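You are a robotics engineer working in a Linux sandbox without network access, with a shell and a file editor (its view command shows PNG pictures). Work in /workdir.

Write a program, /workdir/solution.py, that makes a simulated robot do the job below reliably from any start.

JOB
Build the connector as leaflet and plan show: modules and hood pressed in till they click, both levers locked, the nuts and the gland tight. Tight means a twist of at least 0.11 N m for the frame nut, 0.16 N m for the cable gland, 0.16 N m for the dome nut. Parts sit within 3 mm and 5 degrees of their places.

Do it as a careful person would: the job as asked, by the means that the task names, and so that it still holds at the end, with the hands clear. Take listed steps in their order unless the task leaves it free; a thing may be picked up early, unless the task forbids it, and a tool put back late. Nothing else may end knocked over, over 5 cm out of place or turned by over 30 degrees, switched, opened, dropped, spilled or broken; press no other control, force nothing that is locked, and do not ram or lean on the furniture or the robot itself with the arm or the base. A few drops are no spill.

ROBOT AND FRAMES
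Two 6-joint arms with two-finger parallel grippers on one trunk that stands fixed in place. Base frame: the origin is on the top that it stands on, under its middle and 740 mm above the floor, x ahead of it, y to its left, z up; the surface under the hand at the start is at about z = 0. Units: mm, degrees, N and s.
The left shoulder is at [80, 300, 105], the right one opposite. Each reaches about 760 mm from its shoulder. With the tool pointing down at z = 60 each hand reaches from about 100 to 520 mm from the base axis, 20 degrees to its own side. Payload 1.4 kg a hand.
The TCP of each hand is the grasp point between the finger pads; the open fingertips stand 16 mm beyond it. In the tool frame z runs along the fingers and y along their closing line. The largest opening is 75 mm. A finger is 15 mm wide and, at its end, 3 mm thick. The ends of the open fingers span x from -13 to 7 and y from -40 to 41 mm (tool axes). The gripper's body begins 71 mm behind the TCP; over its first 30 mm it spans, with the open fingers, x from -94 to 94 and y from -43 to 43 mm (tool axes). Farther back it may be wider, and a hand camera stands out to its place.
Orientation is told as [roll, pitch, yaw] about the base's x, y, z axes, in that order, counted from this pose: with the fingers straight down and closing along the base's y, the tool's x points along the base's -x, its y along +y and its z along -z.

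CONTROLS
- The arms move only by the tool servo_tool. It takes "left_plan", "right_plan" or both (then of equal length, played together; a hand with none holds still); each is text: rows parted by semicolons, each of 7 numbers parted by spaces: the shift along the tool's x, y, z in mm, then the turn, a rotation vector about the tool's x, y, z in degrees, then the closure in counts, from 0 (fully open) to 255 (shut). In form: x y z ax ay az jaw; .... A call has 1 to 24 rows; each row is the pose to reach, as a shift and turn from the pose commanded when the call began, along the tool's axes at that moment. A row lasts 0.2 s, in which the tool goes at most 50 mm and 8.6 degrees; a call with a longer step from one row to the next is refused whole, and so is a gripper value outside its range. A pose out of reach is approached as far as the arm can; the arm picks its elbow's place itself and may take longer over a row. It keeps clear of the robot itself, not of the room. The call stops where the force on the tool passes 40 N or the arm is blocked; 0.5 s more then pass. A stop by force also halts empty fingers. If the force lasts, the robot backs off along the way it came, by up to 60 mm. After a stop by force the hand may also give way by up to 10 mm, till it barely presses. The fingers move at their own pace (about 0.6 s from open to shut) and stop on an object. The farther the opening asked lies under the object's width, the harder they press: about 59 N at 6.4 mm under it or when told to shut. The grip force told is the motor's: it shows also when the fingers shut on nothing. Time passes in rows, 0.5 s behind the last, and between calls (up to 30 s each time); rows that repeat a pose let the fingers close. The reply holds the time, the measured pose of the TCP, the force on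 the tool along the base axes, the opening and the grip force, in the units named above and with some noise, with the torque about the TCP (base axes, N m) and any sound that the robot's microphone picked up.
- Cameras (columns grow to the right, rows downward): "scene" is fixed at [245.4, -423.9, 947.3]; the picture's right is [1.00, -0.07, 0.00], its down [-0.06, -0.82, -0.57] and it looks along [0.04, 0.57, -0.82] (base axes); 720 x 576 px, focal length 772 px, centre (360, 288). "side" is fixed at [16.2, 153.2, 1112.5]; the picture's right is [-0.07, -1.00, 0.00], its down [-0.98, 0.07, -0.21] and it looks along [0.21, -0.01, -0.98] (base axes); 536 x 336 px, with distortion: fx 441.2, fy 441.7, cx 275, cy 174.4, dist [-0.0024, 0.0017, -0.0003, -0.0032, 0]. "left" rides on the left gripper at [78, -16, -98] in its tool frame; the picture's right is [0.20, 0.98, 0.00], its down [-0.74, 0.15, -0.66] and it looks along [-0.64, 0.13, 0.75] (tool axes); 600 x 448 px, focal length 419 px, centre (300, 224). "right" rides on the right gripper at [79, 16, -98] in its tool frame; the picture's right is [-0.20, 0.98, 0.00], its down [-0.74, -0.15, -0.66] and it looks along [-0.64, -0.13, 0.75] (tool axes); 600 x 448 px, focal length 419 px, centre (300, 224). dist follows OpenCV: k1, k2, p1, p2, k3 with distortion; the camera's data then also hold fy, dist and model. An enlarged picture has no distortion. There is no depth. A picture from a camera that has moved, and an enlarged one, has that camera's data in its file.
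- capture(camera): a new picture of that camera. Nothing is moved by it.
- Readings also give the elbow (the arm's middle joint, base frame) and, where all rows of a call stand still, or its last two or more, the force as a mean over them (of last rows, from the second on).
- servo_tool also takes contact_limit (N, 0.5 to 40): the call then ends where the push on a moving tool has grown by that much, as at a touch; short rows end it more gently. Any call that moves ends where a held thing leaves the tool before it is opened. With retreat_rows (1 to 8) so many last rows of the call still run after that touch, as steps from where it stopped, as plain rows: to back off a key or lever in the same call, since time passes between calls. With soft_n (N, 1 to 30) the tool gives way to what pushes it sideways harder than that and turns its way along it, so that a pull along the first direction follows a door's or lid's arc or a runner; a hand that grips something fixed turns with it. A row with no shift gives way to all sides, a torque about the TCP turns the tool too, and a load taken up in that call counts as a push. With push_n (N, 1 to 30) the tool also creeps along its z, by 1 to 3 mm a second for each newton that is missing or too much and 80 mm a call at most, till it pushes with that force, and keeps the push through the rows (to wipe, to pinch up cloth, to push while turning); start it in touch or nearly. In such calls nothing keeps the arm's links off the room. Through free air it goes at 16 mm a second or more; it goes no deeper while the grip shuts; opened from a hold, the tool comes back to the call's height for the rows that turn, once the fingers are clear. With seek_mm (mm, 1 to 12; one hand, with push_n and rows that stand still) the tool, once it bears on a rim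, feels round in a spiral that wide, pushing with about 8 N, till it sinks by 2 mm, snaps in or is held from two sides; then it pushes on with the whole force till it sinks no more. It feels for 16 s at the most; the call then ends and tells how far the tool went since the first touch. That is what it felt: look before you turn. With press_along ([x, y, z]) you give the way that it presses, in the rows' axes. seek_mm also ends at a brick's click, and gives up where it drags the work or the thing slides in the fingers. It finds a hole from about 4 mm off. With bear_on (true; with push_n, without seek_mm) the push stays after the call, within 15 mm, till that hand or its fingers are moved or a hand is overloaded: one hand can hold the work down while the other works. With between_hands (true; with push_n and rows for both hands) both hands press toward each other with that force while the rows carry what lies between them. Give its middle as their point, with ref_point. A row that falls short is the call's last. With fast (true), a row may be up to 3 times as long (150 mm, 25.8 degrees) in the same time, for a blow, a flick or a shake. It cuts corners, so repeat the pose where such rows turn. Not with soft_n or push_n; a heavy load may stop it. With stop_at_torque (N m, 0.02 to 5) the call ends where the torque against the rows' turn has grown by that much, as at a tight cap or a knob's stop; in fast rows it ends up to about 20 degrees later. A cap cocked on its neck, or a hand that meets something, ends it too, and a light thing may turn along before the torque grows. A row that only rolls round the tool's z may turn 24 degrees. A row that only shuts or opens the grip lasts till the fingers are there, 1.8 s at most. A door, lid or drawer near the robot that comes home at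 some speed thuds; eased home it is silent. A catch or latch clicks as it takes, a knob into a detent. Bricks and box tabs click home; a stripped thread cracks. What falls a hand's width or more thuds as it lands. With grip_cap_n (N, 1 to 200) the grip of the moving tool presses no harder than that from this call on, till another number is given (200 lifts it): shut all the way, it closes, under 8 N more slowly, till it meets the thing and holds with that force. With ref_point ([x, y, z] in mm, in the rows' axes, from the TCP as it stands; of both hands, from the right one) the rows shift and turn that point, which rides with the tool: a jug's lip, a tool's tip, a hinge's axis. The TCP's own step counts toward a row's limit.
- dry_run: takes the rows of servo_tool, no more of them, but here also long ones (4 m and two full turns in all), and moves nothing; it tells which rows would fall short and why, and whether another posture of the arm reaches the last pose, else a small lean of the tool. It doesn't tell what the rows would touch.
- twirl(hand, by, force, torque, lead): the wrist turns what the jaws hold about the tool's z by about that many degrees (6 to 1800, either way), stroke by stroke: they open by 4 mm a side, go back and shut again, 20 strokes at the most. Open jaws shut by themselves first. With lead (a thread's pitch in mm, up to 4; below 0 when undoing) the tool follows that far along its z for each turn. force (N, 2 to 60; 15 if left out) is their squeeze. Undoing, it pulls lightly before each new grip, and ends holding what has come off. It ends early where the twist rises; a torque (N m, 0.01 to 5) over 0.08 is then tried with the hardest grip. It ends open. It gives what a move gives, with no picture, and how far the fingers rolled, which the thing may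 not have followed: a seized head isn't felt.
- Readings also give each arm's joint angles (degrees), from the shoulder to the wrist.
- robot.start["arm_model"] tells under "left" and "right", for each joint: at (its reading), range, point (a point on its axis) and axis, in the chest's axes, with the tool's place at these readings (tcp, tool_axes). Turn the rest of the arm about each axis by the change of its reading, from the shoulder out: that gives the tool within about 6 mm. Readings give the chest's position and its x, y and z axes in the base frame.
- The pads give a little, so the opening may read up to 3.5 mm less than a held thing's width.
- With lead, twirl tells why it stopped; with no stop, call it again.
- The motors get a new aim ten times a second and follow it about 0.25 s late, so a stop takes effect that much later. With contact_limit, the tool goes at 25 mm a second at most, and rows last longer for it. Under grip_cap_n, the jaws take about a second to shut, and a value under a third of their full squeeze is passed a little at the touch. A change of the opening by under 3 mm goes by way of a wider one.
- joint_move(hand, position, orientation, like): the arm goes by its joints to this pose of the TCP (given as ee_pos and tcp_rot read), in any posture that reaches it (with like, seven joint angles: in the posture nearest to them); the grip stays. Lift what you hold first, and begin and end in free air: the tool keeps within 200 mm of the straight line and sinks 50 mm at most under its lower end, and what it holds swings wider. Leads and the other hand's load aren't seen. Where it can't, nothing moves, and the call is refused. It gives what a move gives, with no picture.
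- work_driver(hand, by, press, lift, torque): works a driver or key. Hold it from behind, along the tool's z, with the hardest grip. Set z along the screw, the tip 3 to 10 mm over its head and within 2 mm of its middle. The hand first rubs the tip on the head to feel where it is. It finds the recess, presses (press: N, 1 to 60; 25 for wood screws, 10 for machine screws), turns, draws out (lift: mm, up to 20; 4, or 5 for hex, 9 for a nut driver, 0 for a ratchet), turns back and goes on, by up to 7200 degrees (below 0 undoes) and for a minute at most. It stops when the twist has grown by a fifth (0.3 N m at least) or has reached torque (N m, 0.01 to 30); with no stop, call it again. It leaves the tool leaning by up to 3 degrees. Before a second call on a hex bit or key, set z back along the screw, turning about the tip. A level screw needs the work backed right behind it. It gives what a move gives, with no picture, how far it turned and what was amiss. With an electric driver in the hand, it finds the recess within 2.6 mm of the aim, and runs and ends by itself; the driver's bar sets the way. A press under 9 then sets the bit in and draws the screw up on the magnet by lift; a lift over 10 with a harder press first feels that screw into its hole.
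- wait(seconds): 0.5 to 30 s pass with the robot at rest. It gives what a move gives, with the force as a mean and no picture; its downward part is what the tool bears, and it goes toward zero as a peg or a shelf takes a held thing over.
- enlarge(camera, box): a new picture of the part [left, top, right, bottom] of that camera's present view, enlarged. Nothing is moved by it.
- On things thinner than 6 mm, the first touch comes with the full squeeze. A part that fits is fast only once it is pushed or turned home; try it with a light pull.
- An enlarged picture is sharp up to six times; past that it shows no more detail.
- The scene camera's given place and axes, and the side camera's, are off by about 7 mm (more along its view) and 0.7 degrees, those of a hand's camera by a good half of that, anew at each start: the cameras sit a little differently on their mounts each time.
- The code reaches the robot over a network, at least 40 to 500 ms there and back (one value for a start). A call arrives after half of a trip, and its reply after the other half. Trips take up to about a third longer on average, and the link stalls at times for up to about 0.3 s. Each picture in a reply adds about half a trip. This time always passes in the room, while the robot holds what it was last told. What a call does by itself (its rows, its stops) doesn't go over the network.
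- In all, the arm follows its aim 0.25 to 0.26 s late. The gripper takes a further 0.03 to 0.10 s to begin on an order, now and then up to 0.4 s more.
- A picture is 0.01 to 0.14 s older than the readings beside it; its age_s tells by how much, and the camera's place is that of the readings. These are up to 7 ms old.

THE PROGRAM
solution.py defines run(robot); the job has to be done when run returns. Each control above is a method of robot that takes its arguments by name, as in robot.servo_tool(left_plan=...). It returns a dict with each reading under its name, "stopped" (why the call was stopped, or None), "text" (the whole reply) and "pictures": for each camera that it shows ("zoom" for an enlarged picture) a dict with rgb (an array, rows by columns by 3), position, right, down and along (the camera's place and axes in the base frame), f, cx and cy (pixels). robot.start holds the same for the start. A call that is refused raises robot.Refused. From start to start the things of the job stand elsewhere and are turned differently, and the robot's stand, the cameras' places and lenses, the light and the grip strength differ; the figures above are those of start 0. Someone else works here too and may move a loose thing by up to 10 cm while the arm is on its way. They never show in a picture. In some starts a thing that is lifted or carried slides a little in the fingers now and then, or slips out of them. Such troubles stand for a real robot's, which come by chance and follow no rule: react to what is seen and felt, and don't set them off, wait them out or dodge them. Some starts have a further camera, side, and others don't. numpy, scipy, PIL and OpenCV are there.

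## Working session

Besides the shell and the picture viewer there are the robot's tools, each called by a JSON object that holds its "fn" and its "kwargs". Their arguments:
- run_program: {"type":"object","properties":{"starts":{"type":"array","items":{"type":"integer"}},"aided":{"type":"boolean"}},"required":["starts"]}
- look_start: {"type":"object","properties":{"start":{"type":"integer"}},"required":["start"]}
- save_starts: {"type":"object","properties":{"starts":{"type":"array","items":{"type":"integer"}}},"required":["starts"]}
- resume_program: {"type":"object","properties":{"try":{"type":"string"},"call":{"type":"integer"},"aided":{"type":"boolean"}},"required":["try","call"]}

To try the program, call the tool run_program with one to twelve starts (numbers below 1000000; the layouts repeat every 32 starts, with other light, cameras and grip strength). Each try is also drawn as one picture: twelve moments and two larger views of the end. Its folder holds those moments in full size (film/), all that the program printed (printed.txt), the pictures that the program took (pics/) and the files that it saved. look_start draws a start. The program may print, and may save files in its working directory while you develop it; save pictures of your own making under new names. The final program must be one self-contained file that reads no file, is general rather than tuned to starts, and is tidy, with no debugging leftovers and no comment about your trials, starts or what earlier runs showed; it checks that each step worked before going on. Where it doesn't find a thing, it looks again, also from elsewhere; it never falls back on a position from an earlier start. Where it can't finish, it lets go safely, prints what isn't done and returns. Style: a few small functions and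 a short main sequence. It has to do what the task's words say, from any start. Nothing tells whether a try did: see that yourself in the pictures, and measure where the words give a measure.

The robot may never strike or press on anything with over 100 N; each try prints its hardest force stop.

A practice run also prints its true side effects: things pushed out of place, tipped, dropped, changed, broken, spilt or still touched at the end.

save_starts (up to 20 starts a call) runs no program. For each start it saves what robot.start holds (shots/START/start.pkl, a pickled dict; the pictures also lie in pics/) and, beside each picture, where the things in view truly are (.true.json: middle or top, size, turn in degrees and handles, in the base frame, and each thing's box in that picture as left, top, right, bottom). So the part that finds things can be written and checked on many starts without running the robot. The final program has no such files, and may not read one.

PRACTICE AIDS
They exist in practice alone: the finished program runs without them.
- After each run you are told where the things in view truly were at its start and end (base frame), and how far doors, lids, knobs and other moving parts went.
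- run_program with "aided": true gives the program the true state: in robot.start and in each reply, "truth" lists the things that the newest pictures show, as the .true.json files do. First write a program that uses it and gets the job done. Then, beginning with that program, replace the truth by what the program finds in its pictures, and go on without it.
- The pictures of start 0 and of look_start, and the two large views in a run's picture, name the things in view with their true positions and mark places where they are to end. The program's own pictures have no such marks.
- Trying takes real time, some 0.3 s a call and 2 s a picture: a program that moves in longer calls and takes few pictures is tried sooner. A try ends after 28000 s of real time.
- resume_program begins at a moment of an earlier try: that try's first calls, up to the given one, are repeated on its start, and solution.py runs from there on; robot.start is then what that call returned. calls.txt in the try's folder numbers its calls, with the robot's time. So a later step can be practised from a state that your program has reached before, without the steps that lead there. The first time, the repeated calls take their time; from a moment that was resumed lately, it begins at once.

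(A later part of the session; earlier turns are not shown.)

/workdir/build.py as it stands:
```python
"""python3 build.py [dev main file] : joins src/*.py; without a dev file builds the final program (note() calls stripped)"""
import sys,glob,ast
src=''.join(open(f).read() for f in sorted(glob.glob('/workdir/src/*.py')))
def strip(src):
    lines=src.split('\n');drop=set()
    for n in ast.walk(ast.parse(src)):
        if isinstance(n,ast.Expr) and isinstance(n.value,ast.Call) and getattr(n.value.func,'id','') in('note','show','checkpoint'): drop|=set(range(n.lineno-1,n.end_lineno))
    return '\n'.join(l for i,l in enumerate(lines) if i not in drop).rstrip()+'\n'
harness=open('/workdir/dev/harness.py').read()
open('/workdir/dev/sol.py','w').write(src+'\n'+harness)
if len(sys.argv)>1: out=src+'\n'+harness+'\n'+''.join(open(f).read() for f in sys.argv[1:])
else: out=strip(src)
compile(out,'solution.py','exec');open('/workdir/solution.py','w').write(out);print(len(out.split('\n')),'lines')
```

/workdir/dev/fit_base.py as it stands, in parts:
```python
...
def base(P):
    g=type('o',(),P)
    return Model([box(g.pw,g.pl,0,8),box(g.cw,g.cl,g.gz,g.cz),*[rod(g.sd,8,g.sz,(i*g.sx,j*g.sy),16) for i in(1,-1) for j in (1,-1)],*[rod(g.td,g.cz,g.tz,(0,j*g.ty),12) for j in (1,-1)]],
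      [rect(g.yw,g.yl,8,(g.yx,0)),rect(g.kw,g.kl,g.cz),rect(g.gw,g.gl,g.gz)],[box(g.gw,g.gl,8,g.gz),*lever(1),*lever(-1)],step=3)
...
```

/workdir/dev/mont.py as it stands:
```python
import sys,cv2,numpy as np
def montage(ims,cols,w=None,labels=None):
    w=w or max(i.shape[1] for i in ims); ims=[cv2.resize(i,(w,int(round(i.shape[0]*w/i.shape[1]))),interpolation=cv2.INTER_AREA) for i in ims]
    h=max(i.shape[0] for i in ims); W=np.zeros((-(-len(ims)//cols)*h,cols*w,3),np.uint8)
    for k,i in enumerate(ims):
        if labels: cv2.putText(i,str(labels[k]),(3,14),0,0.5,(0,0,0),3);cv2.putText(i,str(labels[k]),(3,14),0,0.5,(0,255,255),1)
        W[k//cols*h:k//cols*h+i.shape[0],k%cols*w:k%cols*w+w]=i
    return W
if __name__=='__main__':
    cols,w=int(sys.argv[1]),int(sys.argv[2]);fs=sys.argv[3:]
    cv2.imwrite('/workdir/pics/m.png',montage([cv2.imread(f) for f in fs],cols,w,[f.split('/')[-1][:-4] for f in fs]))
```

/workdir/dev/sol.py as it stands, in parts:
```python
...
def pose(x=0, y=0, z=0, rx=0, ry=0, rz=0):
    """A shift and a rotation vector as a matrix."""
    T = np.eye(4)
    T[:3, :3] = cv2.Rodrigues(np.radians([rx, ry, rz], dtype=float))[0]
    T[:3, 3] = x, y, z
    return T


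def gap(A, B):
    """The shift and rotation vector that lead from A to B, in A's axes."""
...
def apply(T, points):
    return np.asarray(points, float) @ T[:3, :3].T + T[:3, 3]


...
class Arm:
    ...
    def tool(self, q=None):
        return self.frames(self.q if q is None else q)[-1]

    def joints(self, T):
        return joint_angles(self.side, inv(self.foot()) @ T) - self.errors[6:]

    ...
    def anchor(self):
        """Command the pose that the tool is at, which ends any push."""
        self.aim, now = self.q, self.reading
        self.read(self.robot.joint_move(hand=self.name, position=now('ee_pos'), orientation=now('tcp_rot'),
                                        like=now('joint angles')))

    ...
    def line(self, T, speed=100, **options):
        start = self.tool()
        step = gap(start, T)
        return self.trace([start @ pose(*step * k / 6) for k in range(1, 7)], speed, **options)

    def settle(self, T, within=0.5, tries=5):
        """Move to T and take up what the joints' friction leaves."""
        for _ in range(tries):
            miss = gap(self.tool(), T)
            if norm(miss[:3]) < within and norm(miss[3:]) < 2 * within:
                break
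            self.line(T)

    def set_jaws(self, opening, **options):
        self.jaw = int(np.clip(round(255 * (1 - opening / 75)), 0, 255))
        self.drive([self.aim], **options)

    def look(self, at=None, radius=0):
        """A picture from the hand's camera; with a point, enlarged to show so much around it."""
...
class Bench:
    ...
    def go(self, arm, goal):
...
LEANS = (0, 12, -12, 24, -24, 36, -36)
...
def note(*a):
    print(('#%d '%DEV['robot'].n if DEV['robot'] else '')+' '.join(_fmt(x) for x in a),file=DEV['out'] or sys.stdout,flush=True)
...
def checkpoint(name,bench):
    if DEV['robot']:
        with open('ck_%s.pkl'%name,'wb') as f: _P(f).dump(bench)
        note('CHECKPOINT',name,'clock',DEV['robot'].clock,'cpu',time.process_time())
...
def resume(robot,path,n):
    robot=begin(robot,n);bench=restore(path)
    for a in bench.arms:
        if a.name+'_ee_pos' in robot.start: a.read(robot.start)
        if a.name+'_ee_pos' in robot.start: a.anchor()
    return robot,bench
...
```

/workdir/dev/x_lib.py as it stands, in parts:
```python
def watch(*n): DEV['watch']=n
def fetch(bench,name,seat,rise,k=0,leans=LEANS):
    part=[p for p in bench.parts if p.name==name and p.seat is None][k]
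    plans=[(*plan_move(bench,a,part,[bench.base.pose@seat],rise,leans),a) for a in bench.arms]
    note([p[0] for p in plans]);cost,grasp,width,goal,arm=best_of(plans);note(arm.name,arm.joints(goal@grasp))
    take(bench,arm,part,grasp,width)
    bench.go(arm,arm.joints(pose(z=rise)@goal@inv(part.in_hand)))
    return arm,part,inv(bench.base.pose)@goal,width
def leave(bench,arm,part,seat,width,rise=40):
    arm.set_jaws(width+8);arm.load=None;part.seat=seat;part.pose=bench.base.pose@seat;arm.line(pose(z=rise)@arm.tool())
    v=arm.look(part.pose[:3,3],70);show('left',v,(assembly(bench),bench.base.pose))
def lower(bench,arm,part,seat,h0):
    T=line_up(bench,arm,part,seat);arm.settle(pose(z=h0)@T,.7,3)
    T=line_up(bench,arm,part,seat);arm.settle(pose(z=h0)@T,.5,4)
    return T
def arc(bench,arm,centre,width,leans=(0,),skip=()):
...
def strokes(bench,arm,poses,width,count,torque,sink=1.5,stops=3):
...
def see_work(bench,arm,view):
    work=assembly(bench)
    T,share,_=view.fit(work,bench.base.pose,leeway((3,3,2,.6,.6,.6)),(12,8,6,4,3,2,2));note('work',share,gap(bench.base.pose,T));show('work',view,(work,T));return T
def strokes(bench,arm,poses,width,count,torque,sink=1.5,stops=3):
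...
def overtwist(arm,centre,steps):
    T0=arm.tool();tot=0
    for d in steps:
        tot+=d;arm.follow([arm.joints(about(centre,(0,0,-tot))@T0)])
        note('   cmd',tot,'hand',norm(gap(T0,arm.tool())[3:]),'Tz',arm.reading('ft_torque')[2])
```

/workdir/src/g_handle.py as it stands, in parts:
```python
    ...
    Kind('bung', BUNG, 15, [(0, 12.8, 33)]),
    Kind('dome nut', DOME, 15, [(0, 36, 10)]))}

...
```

```bash
cd /workdir && cut -c1-290 runs/032_start2/dbg.txt | grep -v "drive 1 {}.* 4[0-9]\.[0-9]0 {" | sed "s/'stopped': 'stopped in row/STOP/; s/(left hand): the torque grew by the amount asked; the commanded pose is now the measured one'//; s/'stop_at_torque'/st/"
```

```text
#569 work 0.42 [1.20 1.09 0.23 -0.26 -0.17 -0.05]
#569 [283.5 196.3 147.2]
#569 arc (16.0, 0, 10, 150)
#570 drive 10 {} [283.8 188.7 171.5] [0.20 0.30 1.20] 48.00 {'T': [(283, 190, 135, 121, 0)]}
#572 [22.0 2.43 95.1 81.2 90.8 28.9] [27.5 3.93 93.5 81.3 90.8 -3.09] [32.9 2.00 95.5 81.2 90.8 -35.2] [36.7 -2.77 100.3 81.2 90.8 -68.9] [37.1 -8.86 105.7 81.8 90.8 -106.0]
#576 drive 1 {} [284.3 189.5 155.6] [-0.30 0.50 -0.10] 25.60 {'T': [(283, 190, 135, 121, 0)]}
#576 grip 25.60 [0.88 -0.19 0.88 -0.17 0.13 0.18]
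#577 drive 21 {st: 0.25} [284.0 185.2 156.2] [0.80 -0.40 2.20] 25.50 {'T': [(283, 190, 135, -30, 0)]}
#577 stroke 0 149.62 True
#579 drive 21 {} [281.9 188.7 153.0] [-0.10 -0.50 0.80] 47.70 {'T': [(283, 190, 135, -31, 0)]}
#582 drive 1 {} [283.5 188.7 154.5] [-1.50 -0.10 0.50] 25.50 {'T': [(283, 190, 135, -31, 0)]}
#582 grip 25.50 [-0.03 0.45 -0.23 -0.07 0.23 0.07]
#583 drive 21 {st: 0.25} [284.3 185.5 155.8] [2.90 -2.00 3.80] 25.10 {'T': [(283, 190, 134, 178, 0)]}
#583 stroke 1 149.82 True
#585 drive 21 {} [282.8 189.5 154.0] [1.40 0.40 0.10] 47.40 {'T': [(283, 190, 134, 177, 0)]}
#588 drive 1 {} [282.9 189.3 154.5] [0.10 -0.30 0.20] 25.40 {'T': [(283, 190, 134, 177, 0)]}
#588 grip 25.40 [-0.54 -0.23 -0.22 0.03 0.13 0.08]
#589 drive 21 {st: 0.25} [285.3 186.8 155.7] [3.10 -1.80 3.90] 25.40 {'T': [(283, 190, 133, 26, 0)]}
#589 stroke 2 149.61 True
#591 drive 21 {} [283.8 188.2 153.9] [2.10 -0.90 1.90] 47.50 {'T': [(283, 190, 133, 26, 0)]}
#594 drive 1 {} [282.8 189.2 155.2] [1.10 -0.10 0.50] 25.60 {'T': [(283, 190, 133, 26, 0)]}
#594 grip 25.60 [-0.65 -0.13 0.49 -0.06 0.03 0.18]
#595 drive 21 {st: 0.25} [285.4 186.2 155.8] [2.10 0.70 2.20] 25.60 {'T': [(283, 190, 133, -124, 0)]}
#595 stroke 3 149.52 True
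#597 drive 21 {} [282.7 188.8 152.8] [1.50 -1.30 0.60] 47.50 {'T': [(283, 190, 133, -124, 0)]}
#600 drive 1 {} [283.0 189.3 154.9] [0.10 -1.00 0.60] 25.40 {'T': [(283, 190, 133, -124, 0)]}
#600 grip 25.40 [-0.43 -0.20 0.19 -0.06 0.03 0.28]
#601 drive 21 {st: 0.25} [285.5 186.3 156.3] [3.50 -2.40 2.40] 25.40 {'T': [(283, 190, 132, 86, 0)]}
#601 stroke 4 149.82 True
#603 drive 21 {} [283.0 189.0 154.5] [1.40 0.10 1.20] 47.60 {'T': [(283, 190, 132, 86, 0)]}
#604 drive 1 {} [283.2 189.3 154.5] [0.20 -0.90 0.80] 25.40 {'T': [(283, 190, 132, 86, 0)]}
#604 grip 25.40 [-0.24 -0.17 -0.19 0.03 -0.27 -0.32]
#605 drive 21 {st: 0.25} [284.7 185.8 155.9] [-1.20 1.50 -0.50] 25.40 {'T': [(283, 190, 131, -64, 0)]}
#605 stroke 5 149.33 True
#607 drive 21 {} [281.8 188.4 153.1] [1.40 -2.10 0.90] 48.70 {'T': [(283, 190, 131, -64, 0)]}
#610 drive 1 {} [284.0 189.0 155.2] [0.00 0.10 -0.50] 25.20 {'T': [(283, 190, 131, -64, 0)]}
#610 grip 25.20 [0.51 0.24 0.47 -0.17 0.23 -0.03]
#611 drive 21 {st: 0.25} [284.9 186.3 156.1] [-0.60 0.10 0.40] 25.20 {'T': [(283, 190, 131, 146, 0)]}
#611 stroke 6 149.42 True
#613 drive 21 {} [282.6 189.4 153.9] [0.80 -0.50 1.20] 48.30 {'T': [(283, 190, 131, 146, 0)]}
#616 drive 1 {} [283.3 188.9 154.5] [0.10 0.20 0.10] 25.30 {'T': [(283, 190, 131, 146, 0)]}
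#616 grip 25.30 [-0.20 0.23 -0.21 -0.06 0.03 0.38]
#617 drive 21 {st: 0.25} [283.6 188.9 154.7] [3.80 -1.40 1.10] 25.30 {STOP 5 , 'T': [(283, 190, 131, 124, 0)]}
#618 stroke 7 21.10 False
#619 drive 19 {st: 0.25} [283.8 189.1 154.7] [1.80 -0.60 0.00] 25.30 {STOP 3 , 'T': [(283, 190, 131, 120, 0)]}
#620 stroke 7 3.70 False
#621 drive 18 {st: 0.25} [284.1 188.3 154.7] [-1.10 1.30 -1.20] 25.30 {STOP 3 , 'T': [(283, 190, 131, 120, 0)]}
#622 stroke 7 1.41 False
#622 CHECKPOINT gland3 clock 1142.60 cpu 4.39
#623 drive 1 {} [284.2 188.1 154.6] [-1.90 1.30 -0.50] 25.40 {'T': [(283, 190, 131, 119, 0)]}
#623    cmd 6 hand 1.82 Tz 0.72
#624 drive 1 {} [283.3 188.4 154.7] [3.30 -2.00 2.30] 25.80 {'T': [(283, 190, 131, 119, 0)]}
#624    cmd 12 hand 7.40 Tz 0.78
#625 drive 1 {} [282.4 189.1 154.9] [3.10 -2.80 2.40] 25.70 {'T': [(283, 190, 131, 119, 0)]}
#625    cmd 18 hand 14.41 Tz 0.63
#626 drive 1 {} [282.5 189.6 154.9] [-3.30 3.40 0.30] 25.90 {'T': [(283, 190, 131, 119, 0)]}
#626    cmd 24 hand 21.61 Tz 0.27
#627 drive 1 {} [283.6 188.5 154.8] [-1.80 1.60 -0.80] 25.20 {'T': [(283, 190, 131, 119, 0)]}
#627    cmd 30 hand 27.50 Tz 0.43
#628 drive 1 {} [284.1 187.9 155.3] [3.70 0.00 1.80] 25.20 {'T': [(283, 190, 131, 119, 0)]}
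#628    cmd 36 hand 31.69 Tz 0.65
#629 drive 1 {} [283.6 188.3 155.3] [1.30 0.30 0.10] 25.60 {'T': [(283, 190, 131, 119, 0)]}
#629    cmd 42 hand 36.99 Tz 0.70
#630 drive 1 {} [283.3 189.8 155.4] [2.70 0.30 1.00] 25.80 {'T': [(283, 190, 131, 119, 0)]}
#630    cmd 48 hand 44.50 Tz 0.56
#631 drive 1 {} [283.8 189.5 155.5] [1.70 0.30 1.00] 25.60 {'T': [(283, 190, 131, 119, 0)]}
#631    cmd 54 hand 51.40 Tz 0.31
#632 drive 1 {} [284.3 188.4 155.4] [0.00 -0.40 0.10] 25.40 {'T': [(283, 190, 131, 119, 0)]}
#632    cmd 60 hand 57.40 Tz 0.37
#633 drive 1 {} [284.4 187.2 155.7] [0.30 0.00 -0.90] 25.40 {'T': [(283, 190, 131, 119, 0)]}
#633    cmd 66 hand 61.69 Tz 0.60
#634 drive 1 {} [284.5 188.4 155.8] [1.80 -0.60 0.90] 25.90 {'T': [(283, 190, 131, 119, 0)]}
#634    cmd 72 hand 66.79 Tz 0.75
```

```bash
cd /workdir && sed -i "s/(0, 36, 10)/(0, 36, 13)/" src/g_handle.py && cat > dev/m_x.py <<'E'
def run(robot):
    robot,bench=resume(robot,'/workdir/runs/032_start2/ck_gland3.pkl',622)
    try:
        arm,part,seat,width,T=bench.tmp;watch('bung');arm.jaw=255
        leave(bench,arm,part,pose(z=115.7),32,20)
        arm,part,seat,width=fetch(bench,'bung',pose(0,0,131),27)
        T=lower(bench,arm,part,seat,19)
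        for h in (12,6,0,-6,-12): arm.line(pose(z=h)@T,20);note('z',gap(T@part.in_hand,arm.tool()@part.in_hand))
        arm.anchor();leave(bench,arm,part,pose(z=131),width,22);checkpoint('bung',bench);watch('dome','bung')
        arm,part,seat,width=fetch(bench,'dome nut',pose(0,0,140),40)
        T=lower(bench,arm,part,seat,34)
        bench.tmp=(arm,part,seat,width,T);checkpoint('dome',bench)
        for h in (24,16,10,5,0,-5,-10): arm.line(pose(z=h)@T,20);note('z',gap(T@part.in_hand,arm.tool()@part.in_hand))
        checkpoint('dome2',bench)
    except Exception: traceback.print_exc(file=sys.stdout)
E
python3 build.py dev/x_lib.py dev/m_x.py
```

```text
1021 lines
```

{"fn": "resume_program", "kwargs": {"try": "032_start2", "call": 622, "aided": true}}

```text
start 2: the program ran to its end; ended at 1213 s after 58 calls; force stops 0; side effects: conn dome is still touched; picture: runs/033_start2/film.png
truly, at the start (base frame, mm): module frame middle [154.0, 510.0, 11.0], turned -153.0 degrees; sealing bung middle [360.0, -59.0, 20.0], turned 168.0 degrees; frame nut middle [150.0, 201.0, 13.0], turned -148.0 degrees; frame nut middle [262.0, 372.0, 13.0], turned -77.0 degrees; power module middle [189.0, 132.0, 18.0], turned 57.0 degrees; air module middle [346.0, 340.0, 18.0], turned 125.0 degrees; signal module middle [466.0, -124.0, 18.0], turned -35.0 degrees; signal module middle [343.0, -200.0, 18.0], turned -15.0 degrees; air module middle [371.0, -112.0, 18.0], turned -104.0 degrees; power module middle [381.0, 228.0, 18.0], turned -90.0 degrees; connector hood middle [363.0, 460.0, 33.0], turned -97.0 degrees; cable gland middle [428.0, 298.0, 16.0], turned 140.0 degrees; dome nut middle [139.0, 35.0, 11.0], turned -68.0 degrees;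 left locking lever middle [283.0, 279.0, 41.0], turned to 35.0 degrees (shut 0.0, open 35.0); leaflet middle [582.0, 404.0, 133.0], turned -95.0 degrees; right locking lever middle [283.0, 101.0, 41.0], turned to 35.0 degrees (shut 0.0, open 35.0)
truly, at the end (base frame, mm): sealing bung middle [283.0, 190.0, 145.0], turned -178.0 degrees; signal module middle [466.0, -124.0, 18.0], turned -35.0 degrees; signal module middle [343.0, -200.0, 18.0], turned -15.0 degrees; air module middle [371.0, -112.0, 18.0], turned -104.0 degrees; power module middle [381.0, 228.0, 18.0], turned -90.0 degrees; connector hood middle [283.0, 190.0, 91.0], turned 90.0 degrees; cable gland middle [283.0, 190.0, 131.0], turned 120.0 degrees; dome nut middle [283.0, 190.0, 150.0], turned -27.0 degrees; left locking lever middle [283.0, 272.0, 66.0], turned to -0.0 degrees (shut 0.0, open 35.0); right locking lever middle [283.0, 108.0, 66.0], turned to 0.0 degrees (shut 0.0, open 35.0); module holder middle [263.0, -65.0, 9.0], turned -90.0 degrees; leaflet middle [582.0, 404.0, 133.0], turned -95.0 degrees; module plan middle [595.0, -15.0, 89.0], turned -82.0 degrees
truly, parts that move: left locking lever turns from 0 (shut) to 35 (open) degrees: 35 at the start, -0 to 35 on the way, -0 at the end; right locking lever turns from 0 (shut) to 35 (open) degrees: 35 at the start, 0 to 35 on the way, 0 at the end
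```

```bash
cd /workdir && cut -c1-200 runs/033_start2/dbg.txt | grep -v "'T': \[\]}"; cd runs/033_start2; python3 ../../dev/mont.py 4 400 s*.jpg
```

```text
#627 [np.float64(2.7099095066513335), np.float64(inf)]
#627 left [27.7 -6.78 99.3 74.3 90.1 -4.10]
#630 part bung 0.50 [-4.18 -2.22 -0.15 0.26 0.02 -0.15]
#636 grasp miss [-0.03 -0.10 0.45 -0.12 0.10 0.21] [1.40 -2.20 0.60]
#637 gripped 11.90 12.80 [0.13 -0.66 0.39 0.10 0.30 0.31] [1.90 -3.00 0.00]
#638 drive 3 {} [360.0 -62.6 92.8] [-3.30 3.70 -1.80] 11.90 {'T': [(361, -58, 70, 169, 1)]}
#639 drive 12 {} [281.8 188.3 200.0] [0.60 -0.80 1.70] 11.90 {'T': [(279, 189, 179, -179, 1)]}
#640 load bung 0.65 [1.30 -1.38 3.51 0.09 -0.20 0.01] 11.90
#640 work 0.60 [-1.40 -1.86 0.11 0.05 -0.38 0.17] part is at [3.17 0.75 30.4 0.16 0.32 -0.22]
#641 drive 1 {} [284.0 188.7 188.9] [0.70 -1.70 0.90] 11.90 {'T': [(282, 190, 168, -179, 0)]}
#642 drive 1 {} [285.3 189.5 188.1] [-0.60 -0.50 -0.40] 11.90 {'T': [(283, 190, 168, -178, 0)]}
#643 drive 1 {} [285.1 189.2 188.1] [-1.00 0.70 -1.40] 11.90 {'T': [(283, 190, 168, -179, 0)]}
#644 load bung 0.62 [0.25 -0.14 0.33 -0.06 0.10 0.01] 11.90
#644 work 0.55 [-1.13 -1.94 0.01 0.05 -0.37 0.16] part is at [0.05 -0.51 19.0 -0.23 0.04 -0.08]
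#645 drive 2 {} [285.6 188.2 181.5] [1.70 -1.50 1.00] 11.90 {'T': [(283, 190, 161, -179, 0)]}
#645 z [-0.32 0.73 12.4 0.19 -0.21 -0.09]
#646 drive 2 {} [285.5 188.6 175.3] [0.90 -0.40 1.70] 11.90 {'T': [(283, 190, 155, -178, 0)]}
#646 z [-0.51 0.21 6.15 0.09 0.20 -0.02]
#647 drive 2 {} [285.4 189.0 169.1] [2.30 -1.40 2.20] 11.90 {'T': [(283, 190, 149, -178, 0)]}
#647 z [-0.34 -0.20 -0.04 0.12 0.06 0.05]
#648 drive 2 {} [285.0 188.8 165.8] [0.90 -0.30 2.80] 11.90 {'T': [(283, 190, 145, -178, 0)]}
#648 z [-0.10 -0.02 -3.37 0.14 0.28 -0.03]
#649 drive 3 {} [284.5 188.8 165.4] [0.70 0.10 8.90] 11.90 {'T': [(283, 191, 145, -178, 2)]}
#649 z [-0.20 0.26 -3.85 0.56 1.19 -0.01]
#651 drive 1 {} [284.5 189.0 166.3] [0.90 0.90 -0.20] 20.90 {'T': [(283, 190, 145, -179, 3)]}
#652 drive 2 {} [283.8 189.1 187.1] [-1.30 0.60 -2.30] 20.90 {'T': [(283, 190, 145, -179, 3)]}
#653 CHECKPOINT bung clock 1178.20 cpu 8.66
#653 [np.float64(8.091217707761535), np.float64(inf)]
#653 left [27.7 -7.27 102.9 71.1 90.1 -4.08]
#654 drive 1 {} [284.2 189.4 187.7] [-0.70 -0.90 -0.80] 71.50 {'T': [(283, 190, 145, -179, 3)]}
#655 drive 12 {} [135.6 29.0 67.0] [0.10 0.10 0.70] 71.50 {'T': [(283, 190, 145, -179, 3)]}
#656 part dome nut 0.38 [2.15 1.36 0.62 -0.08 -0.30 -1.02]
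#657 drive 1 {} [135.4 29.0 66.9] [0.80 -4.20 2.50] 47.80 {'T': [(283, 190, 145, -179, 3)]}
#658 drive 1 {} [137.5 29.9 59.1] [1.40 0.30 2.20] 47.80 {'T': [(283, 190, 145, -179, 3)]}
#659 drive 2 {} [139.3 27.1 30.6] [-0.10 -1.60 2.10] 47.80 {'T': [(283, 190, 145, -179, 3)]}
#660 drive 1 {} [137.1 29.2 20.9] [0.80 -0.10 4.40] 47.80 {'T': [(283, 190, 145, -179, 3)]}
#661 drive 1 {} [137.4 29.3 20.8] [0.30 1.70 4.10] 47.80 {'T': [(283, 190, 145, -179, 3)]}
#662 drive 1 {} [137.3 29.3 20.7] [0.10 3.40 5.60] 47.70 {'T': [(283, 190, 145, -179, 3)]}
#663 drive 1 {} [138.6 29.2 20.9] [1.00 -3.10 4.40] 47.60 {'T': [(283, 190, 145, -179, 3)]}
#664 drive 1 {} [137.3 28.8 20.9] [1.10 -0.30 4.50] 47.60 {'T': [(283, 190, 145, -179, 3)]}
#664 grasp miss [-0.36 0.33 0.98 -0.04 -0.49 -0.34] [1.10 -0.30 4.50]
#665 drive 1 {} [135.2 27.6 20.6] [-0.10 0.10 5.40] 34.80 {'T': [(283, 190, 145, -179, 3)]}
#665 gripped 34.80 36 [-0.04 2.70 0.57 -0.45 -0.10 -0.34] [-0.10 0.10 5.40]
#666 drive 3 {} [137.8 29.7 56.7] [-0.20 -0.80 -2.60] 34.80 {'T': [(283, 190, 145, -179, 3), (138, 36, 47, -67, 0)]}
#667 drive 12 {} [281.2 185.0 200.2] [-0.40 -0.30 0.00] 34.80 {'T': [(283, 190, 145, -179, 3), (279, 186, 194, -28, 1)]}
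#668 load dome nut 0.26 [0.83 -0.11 -0.09 0.10 0.72 -0.01] 34.80
#668 work 0.53 [0.11 2.15 0.05 -0.23 0.11 0.19] part is at [1.96 -2.57 40.9 0.20 0.03 -0.42]
#669 drive 1 {} [280.1 188.2 191.3] [3.20 -1.70 2.40] 34.80 {'T': [(283, 190, 145, -179, 3), (278, 189, 184, -28, 0)]}
#670 drive 1 {} [279.9 188.6 193.1] [0.80 -0.90 0.60] 34.80 {'T': [(283, 190, 145, -179, 3), (278, 189, 186, -28, 1)]}
#671 drive 1 {} [281.4 188.5 193.1] [1.70 -0.60 0.00] 34.80 {'T': [(283, 190, 145, -179, 3), (279, 190, 186, -28, 1)]}
#672 load dome nut 0.26 [0.17 -0.03 -0.10 0.13 -0.07 0.01] 34.80
#672 work 0.51 [0.23 2.23 0.13 -0.21 0.03 0.13] part is at [0.47 0.44 33.7 0.21 -0.06 0.23]
#673 drive 1 {} [280.9 187.9 193.3] [0.40 0.10 -0.20] 34.80 {'T': [(283, 190, 145, -179, 3), (279, 190, 187, -28, 1)]}
#673 CHECKPOINT dome clock 1205.00 cpu 14.43
#674 drive 3 {} [280.6 188.9 184.2] [0.90 -0.10 0.70] 34.80 {'T': [(283, 190, 145, -179, 3), (278, 190, 178, -28, 1)]}
#674 z [-0.43 0.23 24.8 -0.30 -0.06 -0.28]
#675 drive 3 {} [280.6 187.8 176.0] [2.00 0.50 0.60] 34.80 {'T': [(283, 190, 145, -179, 3), (279, 190, 169, -28, 1)]}
#675 z [-0.00 -0.45 16.6 0.21 0.14 -0.27]
#676 drive 2 {} [281.1 188.2 169.0] [2.10 -1.00 2.90] 34.80 {'T': [(283, 190, 145, -179, 3), (279, 189, 162, -28, 1)]}
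#676 z [0.26 0.19 9.57 0.11 -0.06 0.21]
#677 drive 2 {} [282.1 187.6 165.1] [1.50 -0.60 1.10] 34.80 {'T': [(282, 190, 145, -178, 4), (280, 189, 158, -28, 1)]}
#677 z [1.58 0.12 5.66 -0.10 -0.56 0.06]
#678 drive 2 {} [282.4 187.9 163.2] [0.20 -0.80 2.90] 34.80 {'T': [(282, 190, 145, -178, 4), (281, 189, 157, -28, 2)]}
#678 z [1.77 0.65 3.75 0.19 -0.86 0.13]
#679 drive 3 {} [284.0 187.6 157.1] [1.90 0.40 4.80] 34.80 {'T': [(283, 190, 145, -178, 3), (283, 190, 150, -28, 0)]}
#679 z [3.31 1.38 -2.36 0.57 -0.98 -0.08]
#680 drive 3 {} [283.9 187.8 156.8] [0.30 -0.70 10.3] 34.80 {'T': [(283, 190, 145, -178, 3), (283, 190, 150, -27, 0)]}
#680 z [3.35 1.43 -2.66 0.36 -1.67 0.07]
#680 CHECKPOINT dome2 clock 1213.20 cpu 14.70
```

View /workdir/pics/m.png

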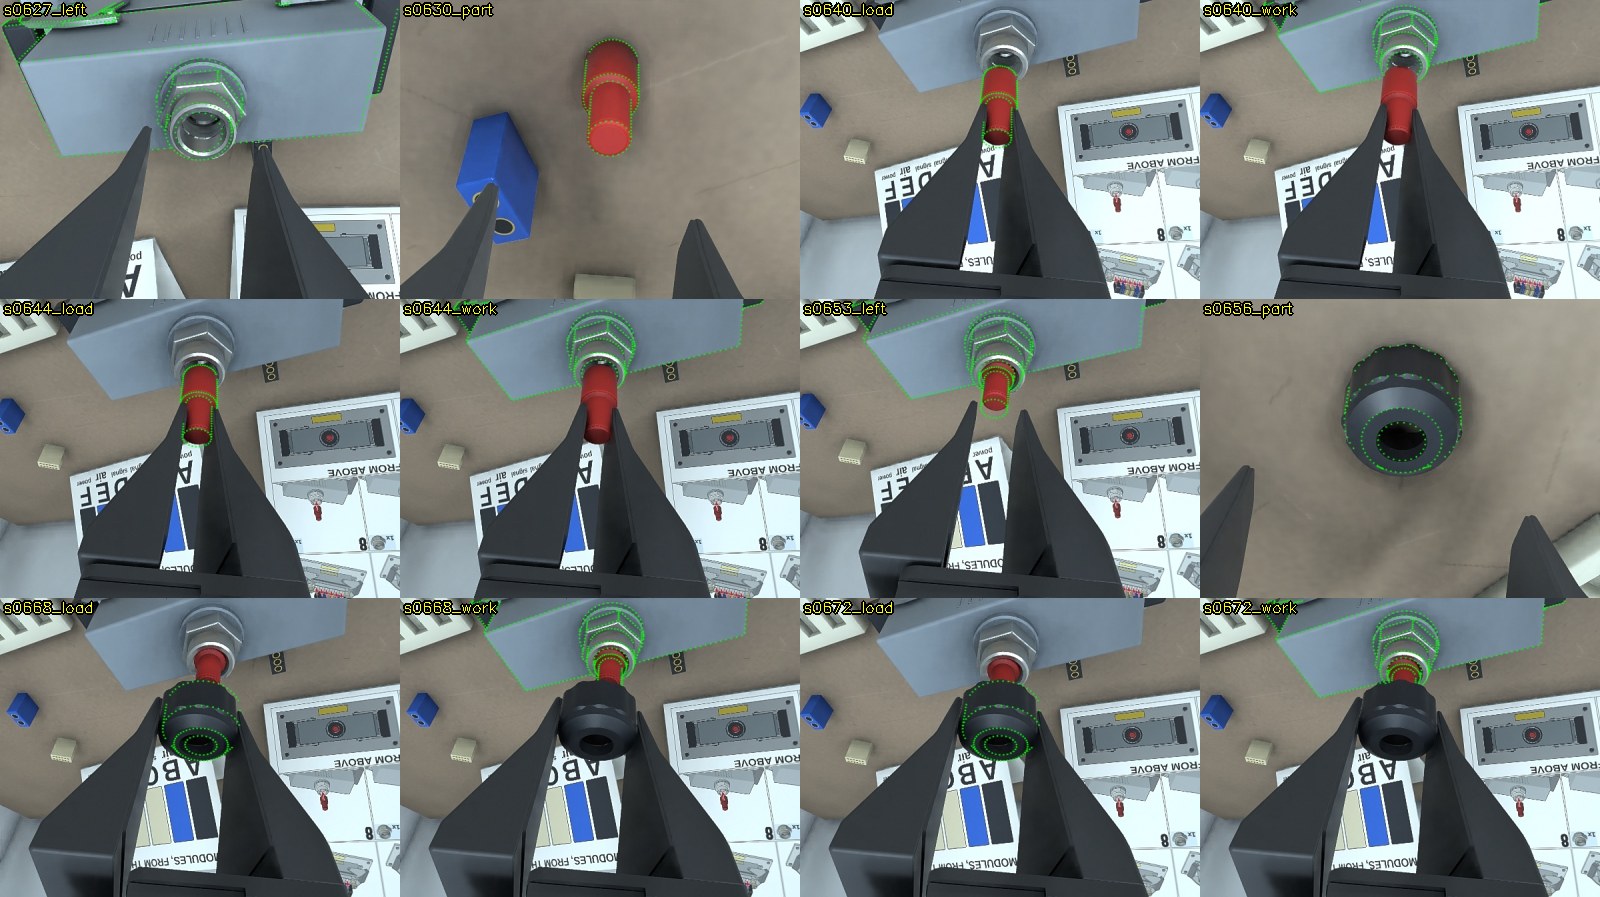

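```bash
cd /workdir && cat > dev/m_x.py <<'E'
def run(robot):
    robot,bench=resume(robot,'/workdir/runs/033_start2/ck_dome2.pkl',680)
    try:
        arm,part,seat,width,T=bench.tmp;watch('dome','gland');arm.load=None;part.seat=pose(z=137);part.pose=bench.base.pose@part.seat
        arm.set_jaws(50);arm.line(pose(z=15)@arm.tool());v=arm.look();W=see_work(bench,arm,v);c=apply(W,(0,0,149));note(c)
        poses=arc(bench,arm,c,36,LEANS,skip=[p for p in bench.parts if p.name in('gland','bung','dome nut')]);bench.go(arm,arm.joints(pose(z=25)@poses[0]));arm.set_jaws(52);arm.settle(pose(z=10)@poses[0],1.5);arm.line(poses[0])
        strokes(bench,arm,poses,36,16,.25,sink=2.5);checkpoint('dome3',bench)
        overtwist(arm,c,[6]*14)
    except Exception: traceback.print_exc(file=sys.stdout)
E
python3 build.py dev/x_lib.py dev/m_x.py
```

```text
1015 lines
```

{"fn": "resume_program", "kwargs": {"try": "033_start2", "call": 680, "aided": true}}

```text
start 2: the program ran to its end; ended at 1346 s after 68 calls; force stops 0; side effects: conn dome is still touched; picture: runs/034_start2/film.png
truly, at the start (base frame, mm): module frame middle [154.0, 510.0, 11.0], turned -153.0 degrees; sealing bung middle [360.0, -59.0, 20.0], turned 168.0 degrees; frame nut middle [150.0, 201.0, 13.0], turned -148.0 degrees; frame nut middle [262.0, 372.0, 13.0], turned -77.0 degrees; power module middle [189.0, 132.0, 18.0], turned 57.0 degrees; air module middle [346.0, 340.0, 18.0], turned 125.0 degrees; signal module middle [466.0, -124.0, 18.0], turned -35.0 degrees; signal module middle [343.0, -200.0, 18.0], turned -15.0 degrees; air module middle [371.0, -112.0, 18.0], turned -104.0 degrees; power module middle [381.0, 228.0, 18.0], turned -90.0 degrees;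 connector hood middle [363.0, 460.0, 33.0], turned -97.0 degrees; cable gland middle [428.0, 298.0, 16.0], turned 140.0 degrees; dome nut middle [139.0, 35.0, 11.0], turned -68.0 degrees; left locking lever middle [283.0, 279.0, 41.0], turned to 35.0 degrees (shut 0.0, open 35.0); leaflet middle [582.0, 404.0, 133.0], turned -95.0 degrees; right locking lever middle [283.0, 101.0, 41.0], turned to 35.0 degrees (shut 0.0, open 35.0)
truly, at the end (base frame, mm): sealing bung middle [283.0, 190.0, 145.0], turned -177.0 degrees; signal module middle [466.0, -124.0, 18.0], turned -35.0 degrees; signal module middle [343.0, -200.0, 18.0], turned -15.0 degrees; air module middle [371.0, -112.0, 18.0], turned -104.0 degrees; power module middle [381.0, 228.0, 18.0], turned -90.0 degrees; connector hood middle [283.0, 190.0, 91.0], turned 90.0 degrees; cable gland middle [283.0, 190.0, 131.0], turned 120.0 degrees; dome nut middle [283.0, 190.0, 146.0], turned -28.0 degrees; right locking lever middle [283.0, 108.0, 66.0], turned to 0.0 degrees (shut 0.0, open 35.0); left locking lever middle [283.0, 272.0, 66.0], turned to -0.0 degrees (shut 0.0, open 35.0); module holder middle [263.0, -65.0, 9.0], turned -90.0 degrees; module plan middle [595.0, -15.0, 89.0], turned -82.0 degrees; leaflet middle [582.0, 404.0, 133.0], turned -95.0 degrees
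truly, parts that move: left locking lever turns from 0 (shut) to 35 (open) degrees: 35 at the start, -0 to 35 on the way, -0 at the end; right locking lever turns from 0 (shut) to 35 (open) degrees: 35 at the start, 0 to 35 on the way, 0 at the end
```

```bash
cd /workdir && cut -c1-290 runs/034_start2/dbg.txt | grep -v "drive .* [45][0-9]\.[0-9]0 {" | sed "s/'stopped': 'stopped in row/STOP/; s/(left hand): the torque grew by the amount asked; the commanded pose is now the measured one'//; s/'stop_at_torque'/st/"
```

```text
#685 work 0.38 [1.24 1.58 0.26 -0.05 -0.13 0.22]
#685 [283.6 196.3 149.3]
#685 arc (16.0, 0, 10, 150)
#692 drive 1 {} [283.7 189.4 156.8] [1.10 -0.50 0.50] 34.60 {'T': [(283, 190, 131, 120, 0), (283, 190, 150, -28, 0)]}
#692 grip 34.60 [0.15 -0.24 0.03 -0.17 0.43 0.07]
#693 drive 21 {st: 0.25} [284.7 185.6 157.7] [-0.60 -0.20 0.00] 34.50 {'T': [(283, 190, 131, 120, 0), (283, 190, 150, -178, 0)]}
#693 stroke 0 149.91 True
#697 drive 1 {} [283.1 189.4 156.7] [-0.10 -1.40 0.10] 34.50 {'T': [(283, 190, 131, 120, 0), (283, 190, 150, -178, 0)]}
#697 grip 34.50 [-0.43 -0.31 -0.03 -0.17 -0.07 0.18]
#698 drive 21 {st: 0.25} [285.2 186.3 157.7] [1.50 -1.70 2.00] 34.50 {'T': [(283, 190, 131, 120, 0), (283, 190, 149, 32, 0)]}
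#698 stroke 1 150.02 True
#703 drive 1 {} [283.4 189.1 157.3] [-0.60 0.00 0.20] 34.40 {'T': [(283, 190, 131, 120, 0), (283, 190, 149, 32, 0)]}
#703 grip 34.40 [-0.17 0.03 0.58 -0.16 -0.17 0.28]
#704 drive 21 {st: 0.25} [285.0 186.2 158.5] [1.40 -0.70 4.10] 34.40 {'T': [(283, 190, 131, 120, 0), (283, 190, 149, -118, 0)]}
#704 stroke 2 149.83 True
#708 drive 1 {} [283.1 189.4 156.9] [1.40 -1.40 0.70] 34.50 {'T': [(283, 190, 131, 120, 0), (283, 190, 149, -118, 0)]}
#708 grip 34.50 [-0.43 -0.32 0.16 -0.16 0.13 0.28]
#709 drive 21 {st: 0.25} [285.1 186.6 158.2] [0.60 -0.60 0.90] 34.50 {'T': [(283, 190, 131, 120, 0), (283, 190, 148, 91, 0)]}
#709 stroke 3 150.02 True
#712 drive 1 {} [283.0 189.2 156.7] [-0.30 -0.50 -0.30] 34.80 {'T': [(283, 190, 131, 120, 0), (283, 190, 148, 92, 0)]}
#712 grip 34.80 [-0.57 -0.15 -0.04 0.13 -0.07 -0.42]
#713 drive 21 {st: 0.25} [285.1 185.9 157.8] [4.00 -1.80 3.20] 34.80 {'T': [(283, 190, 131, 120, 0), (283, 190, 147, -57, 0)]}
#713 stroke 4 149.02 True
#718 drive 1 {} [283.4 189.4 156.9] [-0.30 -1.20 0.60] 35.00 {'T': [(283, 190, 131, 120, 0), (283, 190, 147, -57, 0)]}
#718 grip 35.00 [-0.13 -0.27 0.17 -0.06 -0.07 0.18]
#719 drive 21 {st: 0.25} [285.1 186.4 157.9] [-0.10 0.30 0.10] 35.00 {'T': [(283, 190, 131, 120, 0), (283, 190, 147, 153, 0)]}
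#719 stroke 5 149.32 True
#722 drive 1 {} [282.4 188.9 155.6] [0.60 -0.20 0.30] 34.70 {'T': [(283, 190, 131, 120, 0), (283, 190, 147, 153, 0)]}
#722 grip 34.70 [-1.21 0.06 -1.14 0.13 -0.07 -0.62]
#723 drive 21 {st: 0.25} [286.0 186.8 156.5] [0.90 -1.40 1.60] 34.70 {'T': [(283, 190, 131, 120, 0), (283, 190, 146, 4, 0)]}
#723 stroke 6 148.82 True
#728 drive 1 {} [284.1 189.3 156.9] [-0.30 -0.50 -0.60] 34.80 {'T': [(283, 190, 131, 120, 0), (283, 190, 146, 5, 0)]}
#728 grip 34.80 [0.55 -0.07 0.17 0.04 -0.07 0.18]
#729 drive 21 {st: 0.25} [284.2 188.1 156.9] [1.30 0.00 0.10] 34.80 {STOP 7 , 'T': [(283, 190, 131, 120, 0), (283, 190, 146, -29, 0)]}
#730 stroke 7 33.51 False
#731 drive 17 {st: 0.25} [284.2 188.1 156.9] [0.80 -0.50 0.30] 34.80 {STOP 3 , 'T': [(283, 190, 131, 120, 0), (283, 190, 146, -28, 0)]}
#732 stroke 7 0.22 False
#733 drive 17 {st: 0.25} [284.2 188.1 156.9] [-0.20 0.10 0.70] 34.80 {STOP 3 , 'T': [(283, 190, 131, 120, 0), (283, 190, 146, -28, 0)]}
#734 stroke 7 0.10 False
#734 CHECKPOINT dome3 clock 1333.60 cpu 6.68
#735 drive 1 {} [284.4 188.0 157.0] [4.50 -0.70 1.20] 34.80 {'T': [(283, 190, 131, 119, 0), (283, 190, 146, -29, 0)]}
#735    cmd 6 hand 1.21 Tz 0.82
#736 drive 1 {} [284.2 187.6 157.0] [-4.50 3.50 -0.40] 34.90 {'T': [(283, 190, 131, 119, 0), (283, 190, 146, -29, 0)]}
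#736    cmd 12 hand 5.40 Tz 1.08
#737 drive 1 {} [283.4 187.9 157.0] [-3.70 1.30 0.10] 34.30 {'T': [(283, 190, 131, 119, 0), (283, 190, 146, -29, 0)]}
#737    cmd 18 hand 13.20 Tz 0.73
#738 drive 1 {} [284.6 187.2 157.3] [-0.90 1.60 -0.60] 34.20 {'T': [(283, 190, 131, 119, 0), (283, 190, 146, -29, 0)]}
#738    cmd 24 hand 19.69 Tz 0.63
#739 drive 1 {} [285.4 186.4 157.3] [6.60 -1.50 3.60] 34.20 {'T': [(283, 190, 131, 119, 0), (283, 190, 146, -29, 0)]}
#739    cmd 30 hand 23.30 Tz 0.96
#740 drive 1 {} [284.6 186.9 157.3] [2.00 0.10 -0.30] 34.50 {'T': [(283, 190, 131, 119, 0), (283, 190, 146, -29, 0)]}
#740    cmd 36 hand 28.29 Tz 1.24
#741 drive 1 {} [283.7 188.4 157.3] [-2.90 2.80 0.00] 34.80 {'T': [(283, 190, 131, 119, 0), (283, 190, 146, -29, 0)]}
#741    cmd 42 hand 36.19 Tz 0.95
#742 drive 1 {} [284.9 186.3 157.2] [1.90 -0.80 0.00] 34.40 {'T': [(283, 190, 131, 119, 0), (283, 190, 146, -29, 0)]}
#742    cmd 48 hand 44.99 Tz 0.47
#743 drive 1 {} [285.2 185.1 157.6] [0.30 -1.80 0.70] 33.70 {'T': [(283, 190, 131, 119, 0), (283, 190, 146, -29, 0)]}
#743    cmd 54 hand 50.19 Tz 0.64
#744 drive 1 {} [285.2 184.3 157.7] [4.40 -3.40 3.30] 34.10 {'T': [(283, 190, 131, 119, 0), (283, 190, 146, -29, 0)]}
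#744    cmd 60 hand 53.09 Tz 1.21
#745 drive 1 {} [284.8 182.8 158.0] [4.30 -4.80 3.90] 34.60 {'T': [(283, 190, 131, 119, 0), (283, 190, 146, -29, 0)]}
#745    cmd 66 hand 58.89 Tz 1.21
#746 drive 1 {} [284.2 179.8 157.9] [0.50 -0.50 0.60] 33.60 {'T': [(283, 190, 131, 119, 0), (283, 190, 146, -29, 0)]}
#746    cmd 72 hand 68.28 Tz 0.48
#747 drive 1 {} [283.6 179.0 158.4] [-1.80 -1.20 -1.30] 33.40 {'T': [(283, 190, 131, 119, 0), (283, 190, 146, -29, 0)]}
#747    cmd 78 hand 74.18 Tz 0.70
#748 drive 1 {} [280.0 170.7 157.7] [-0.20 -4.20 0.30] 25.30 {'T': [(283, 190, 131, 120, 0), (283, 190, 146, -28, 0)]}
#748    cmd 84 hand 82.69 Tz 0.05
```

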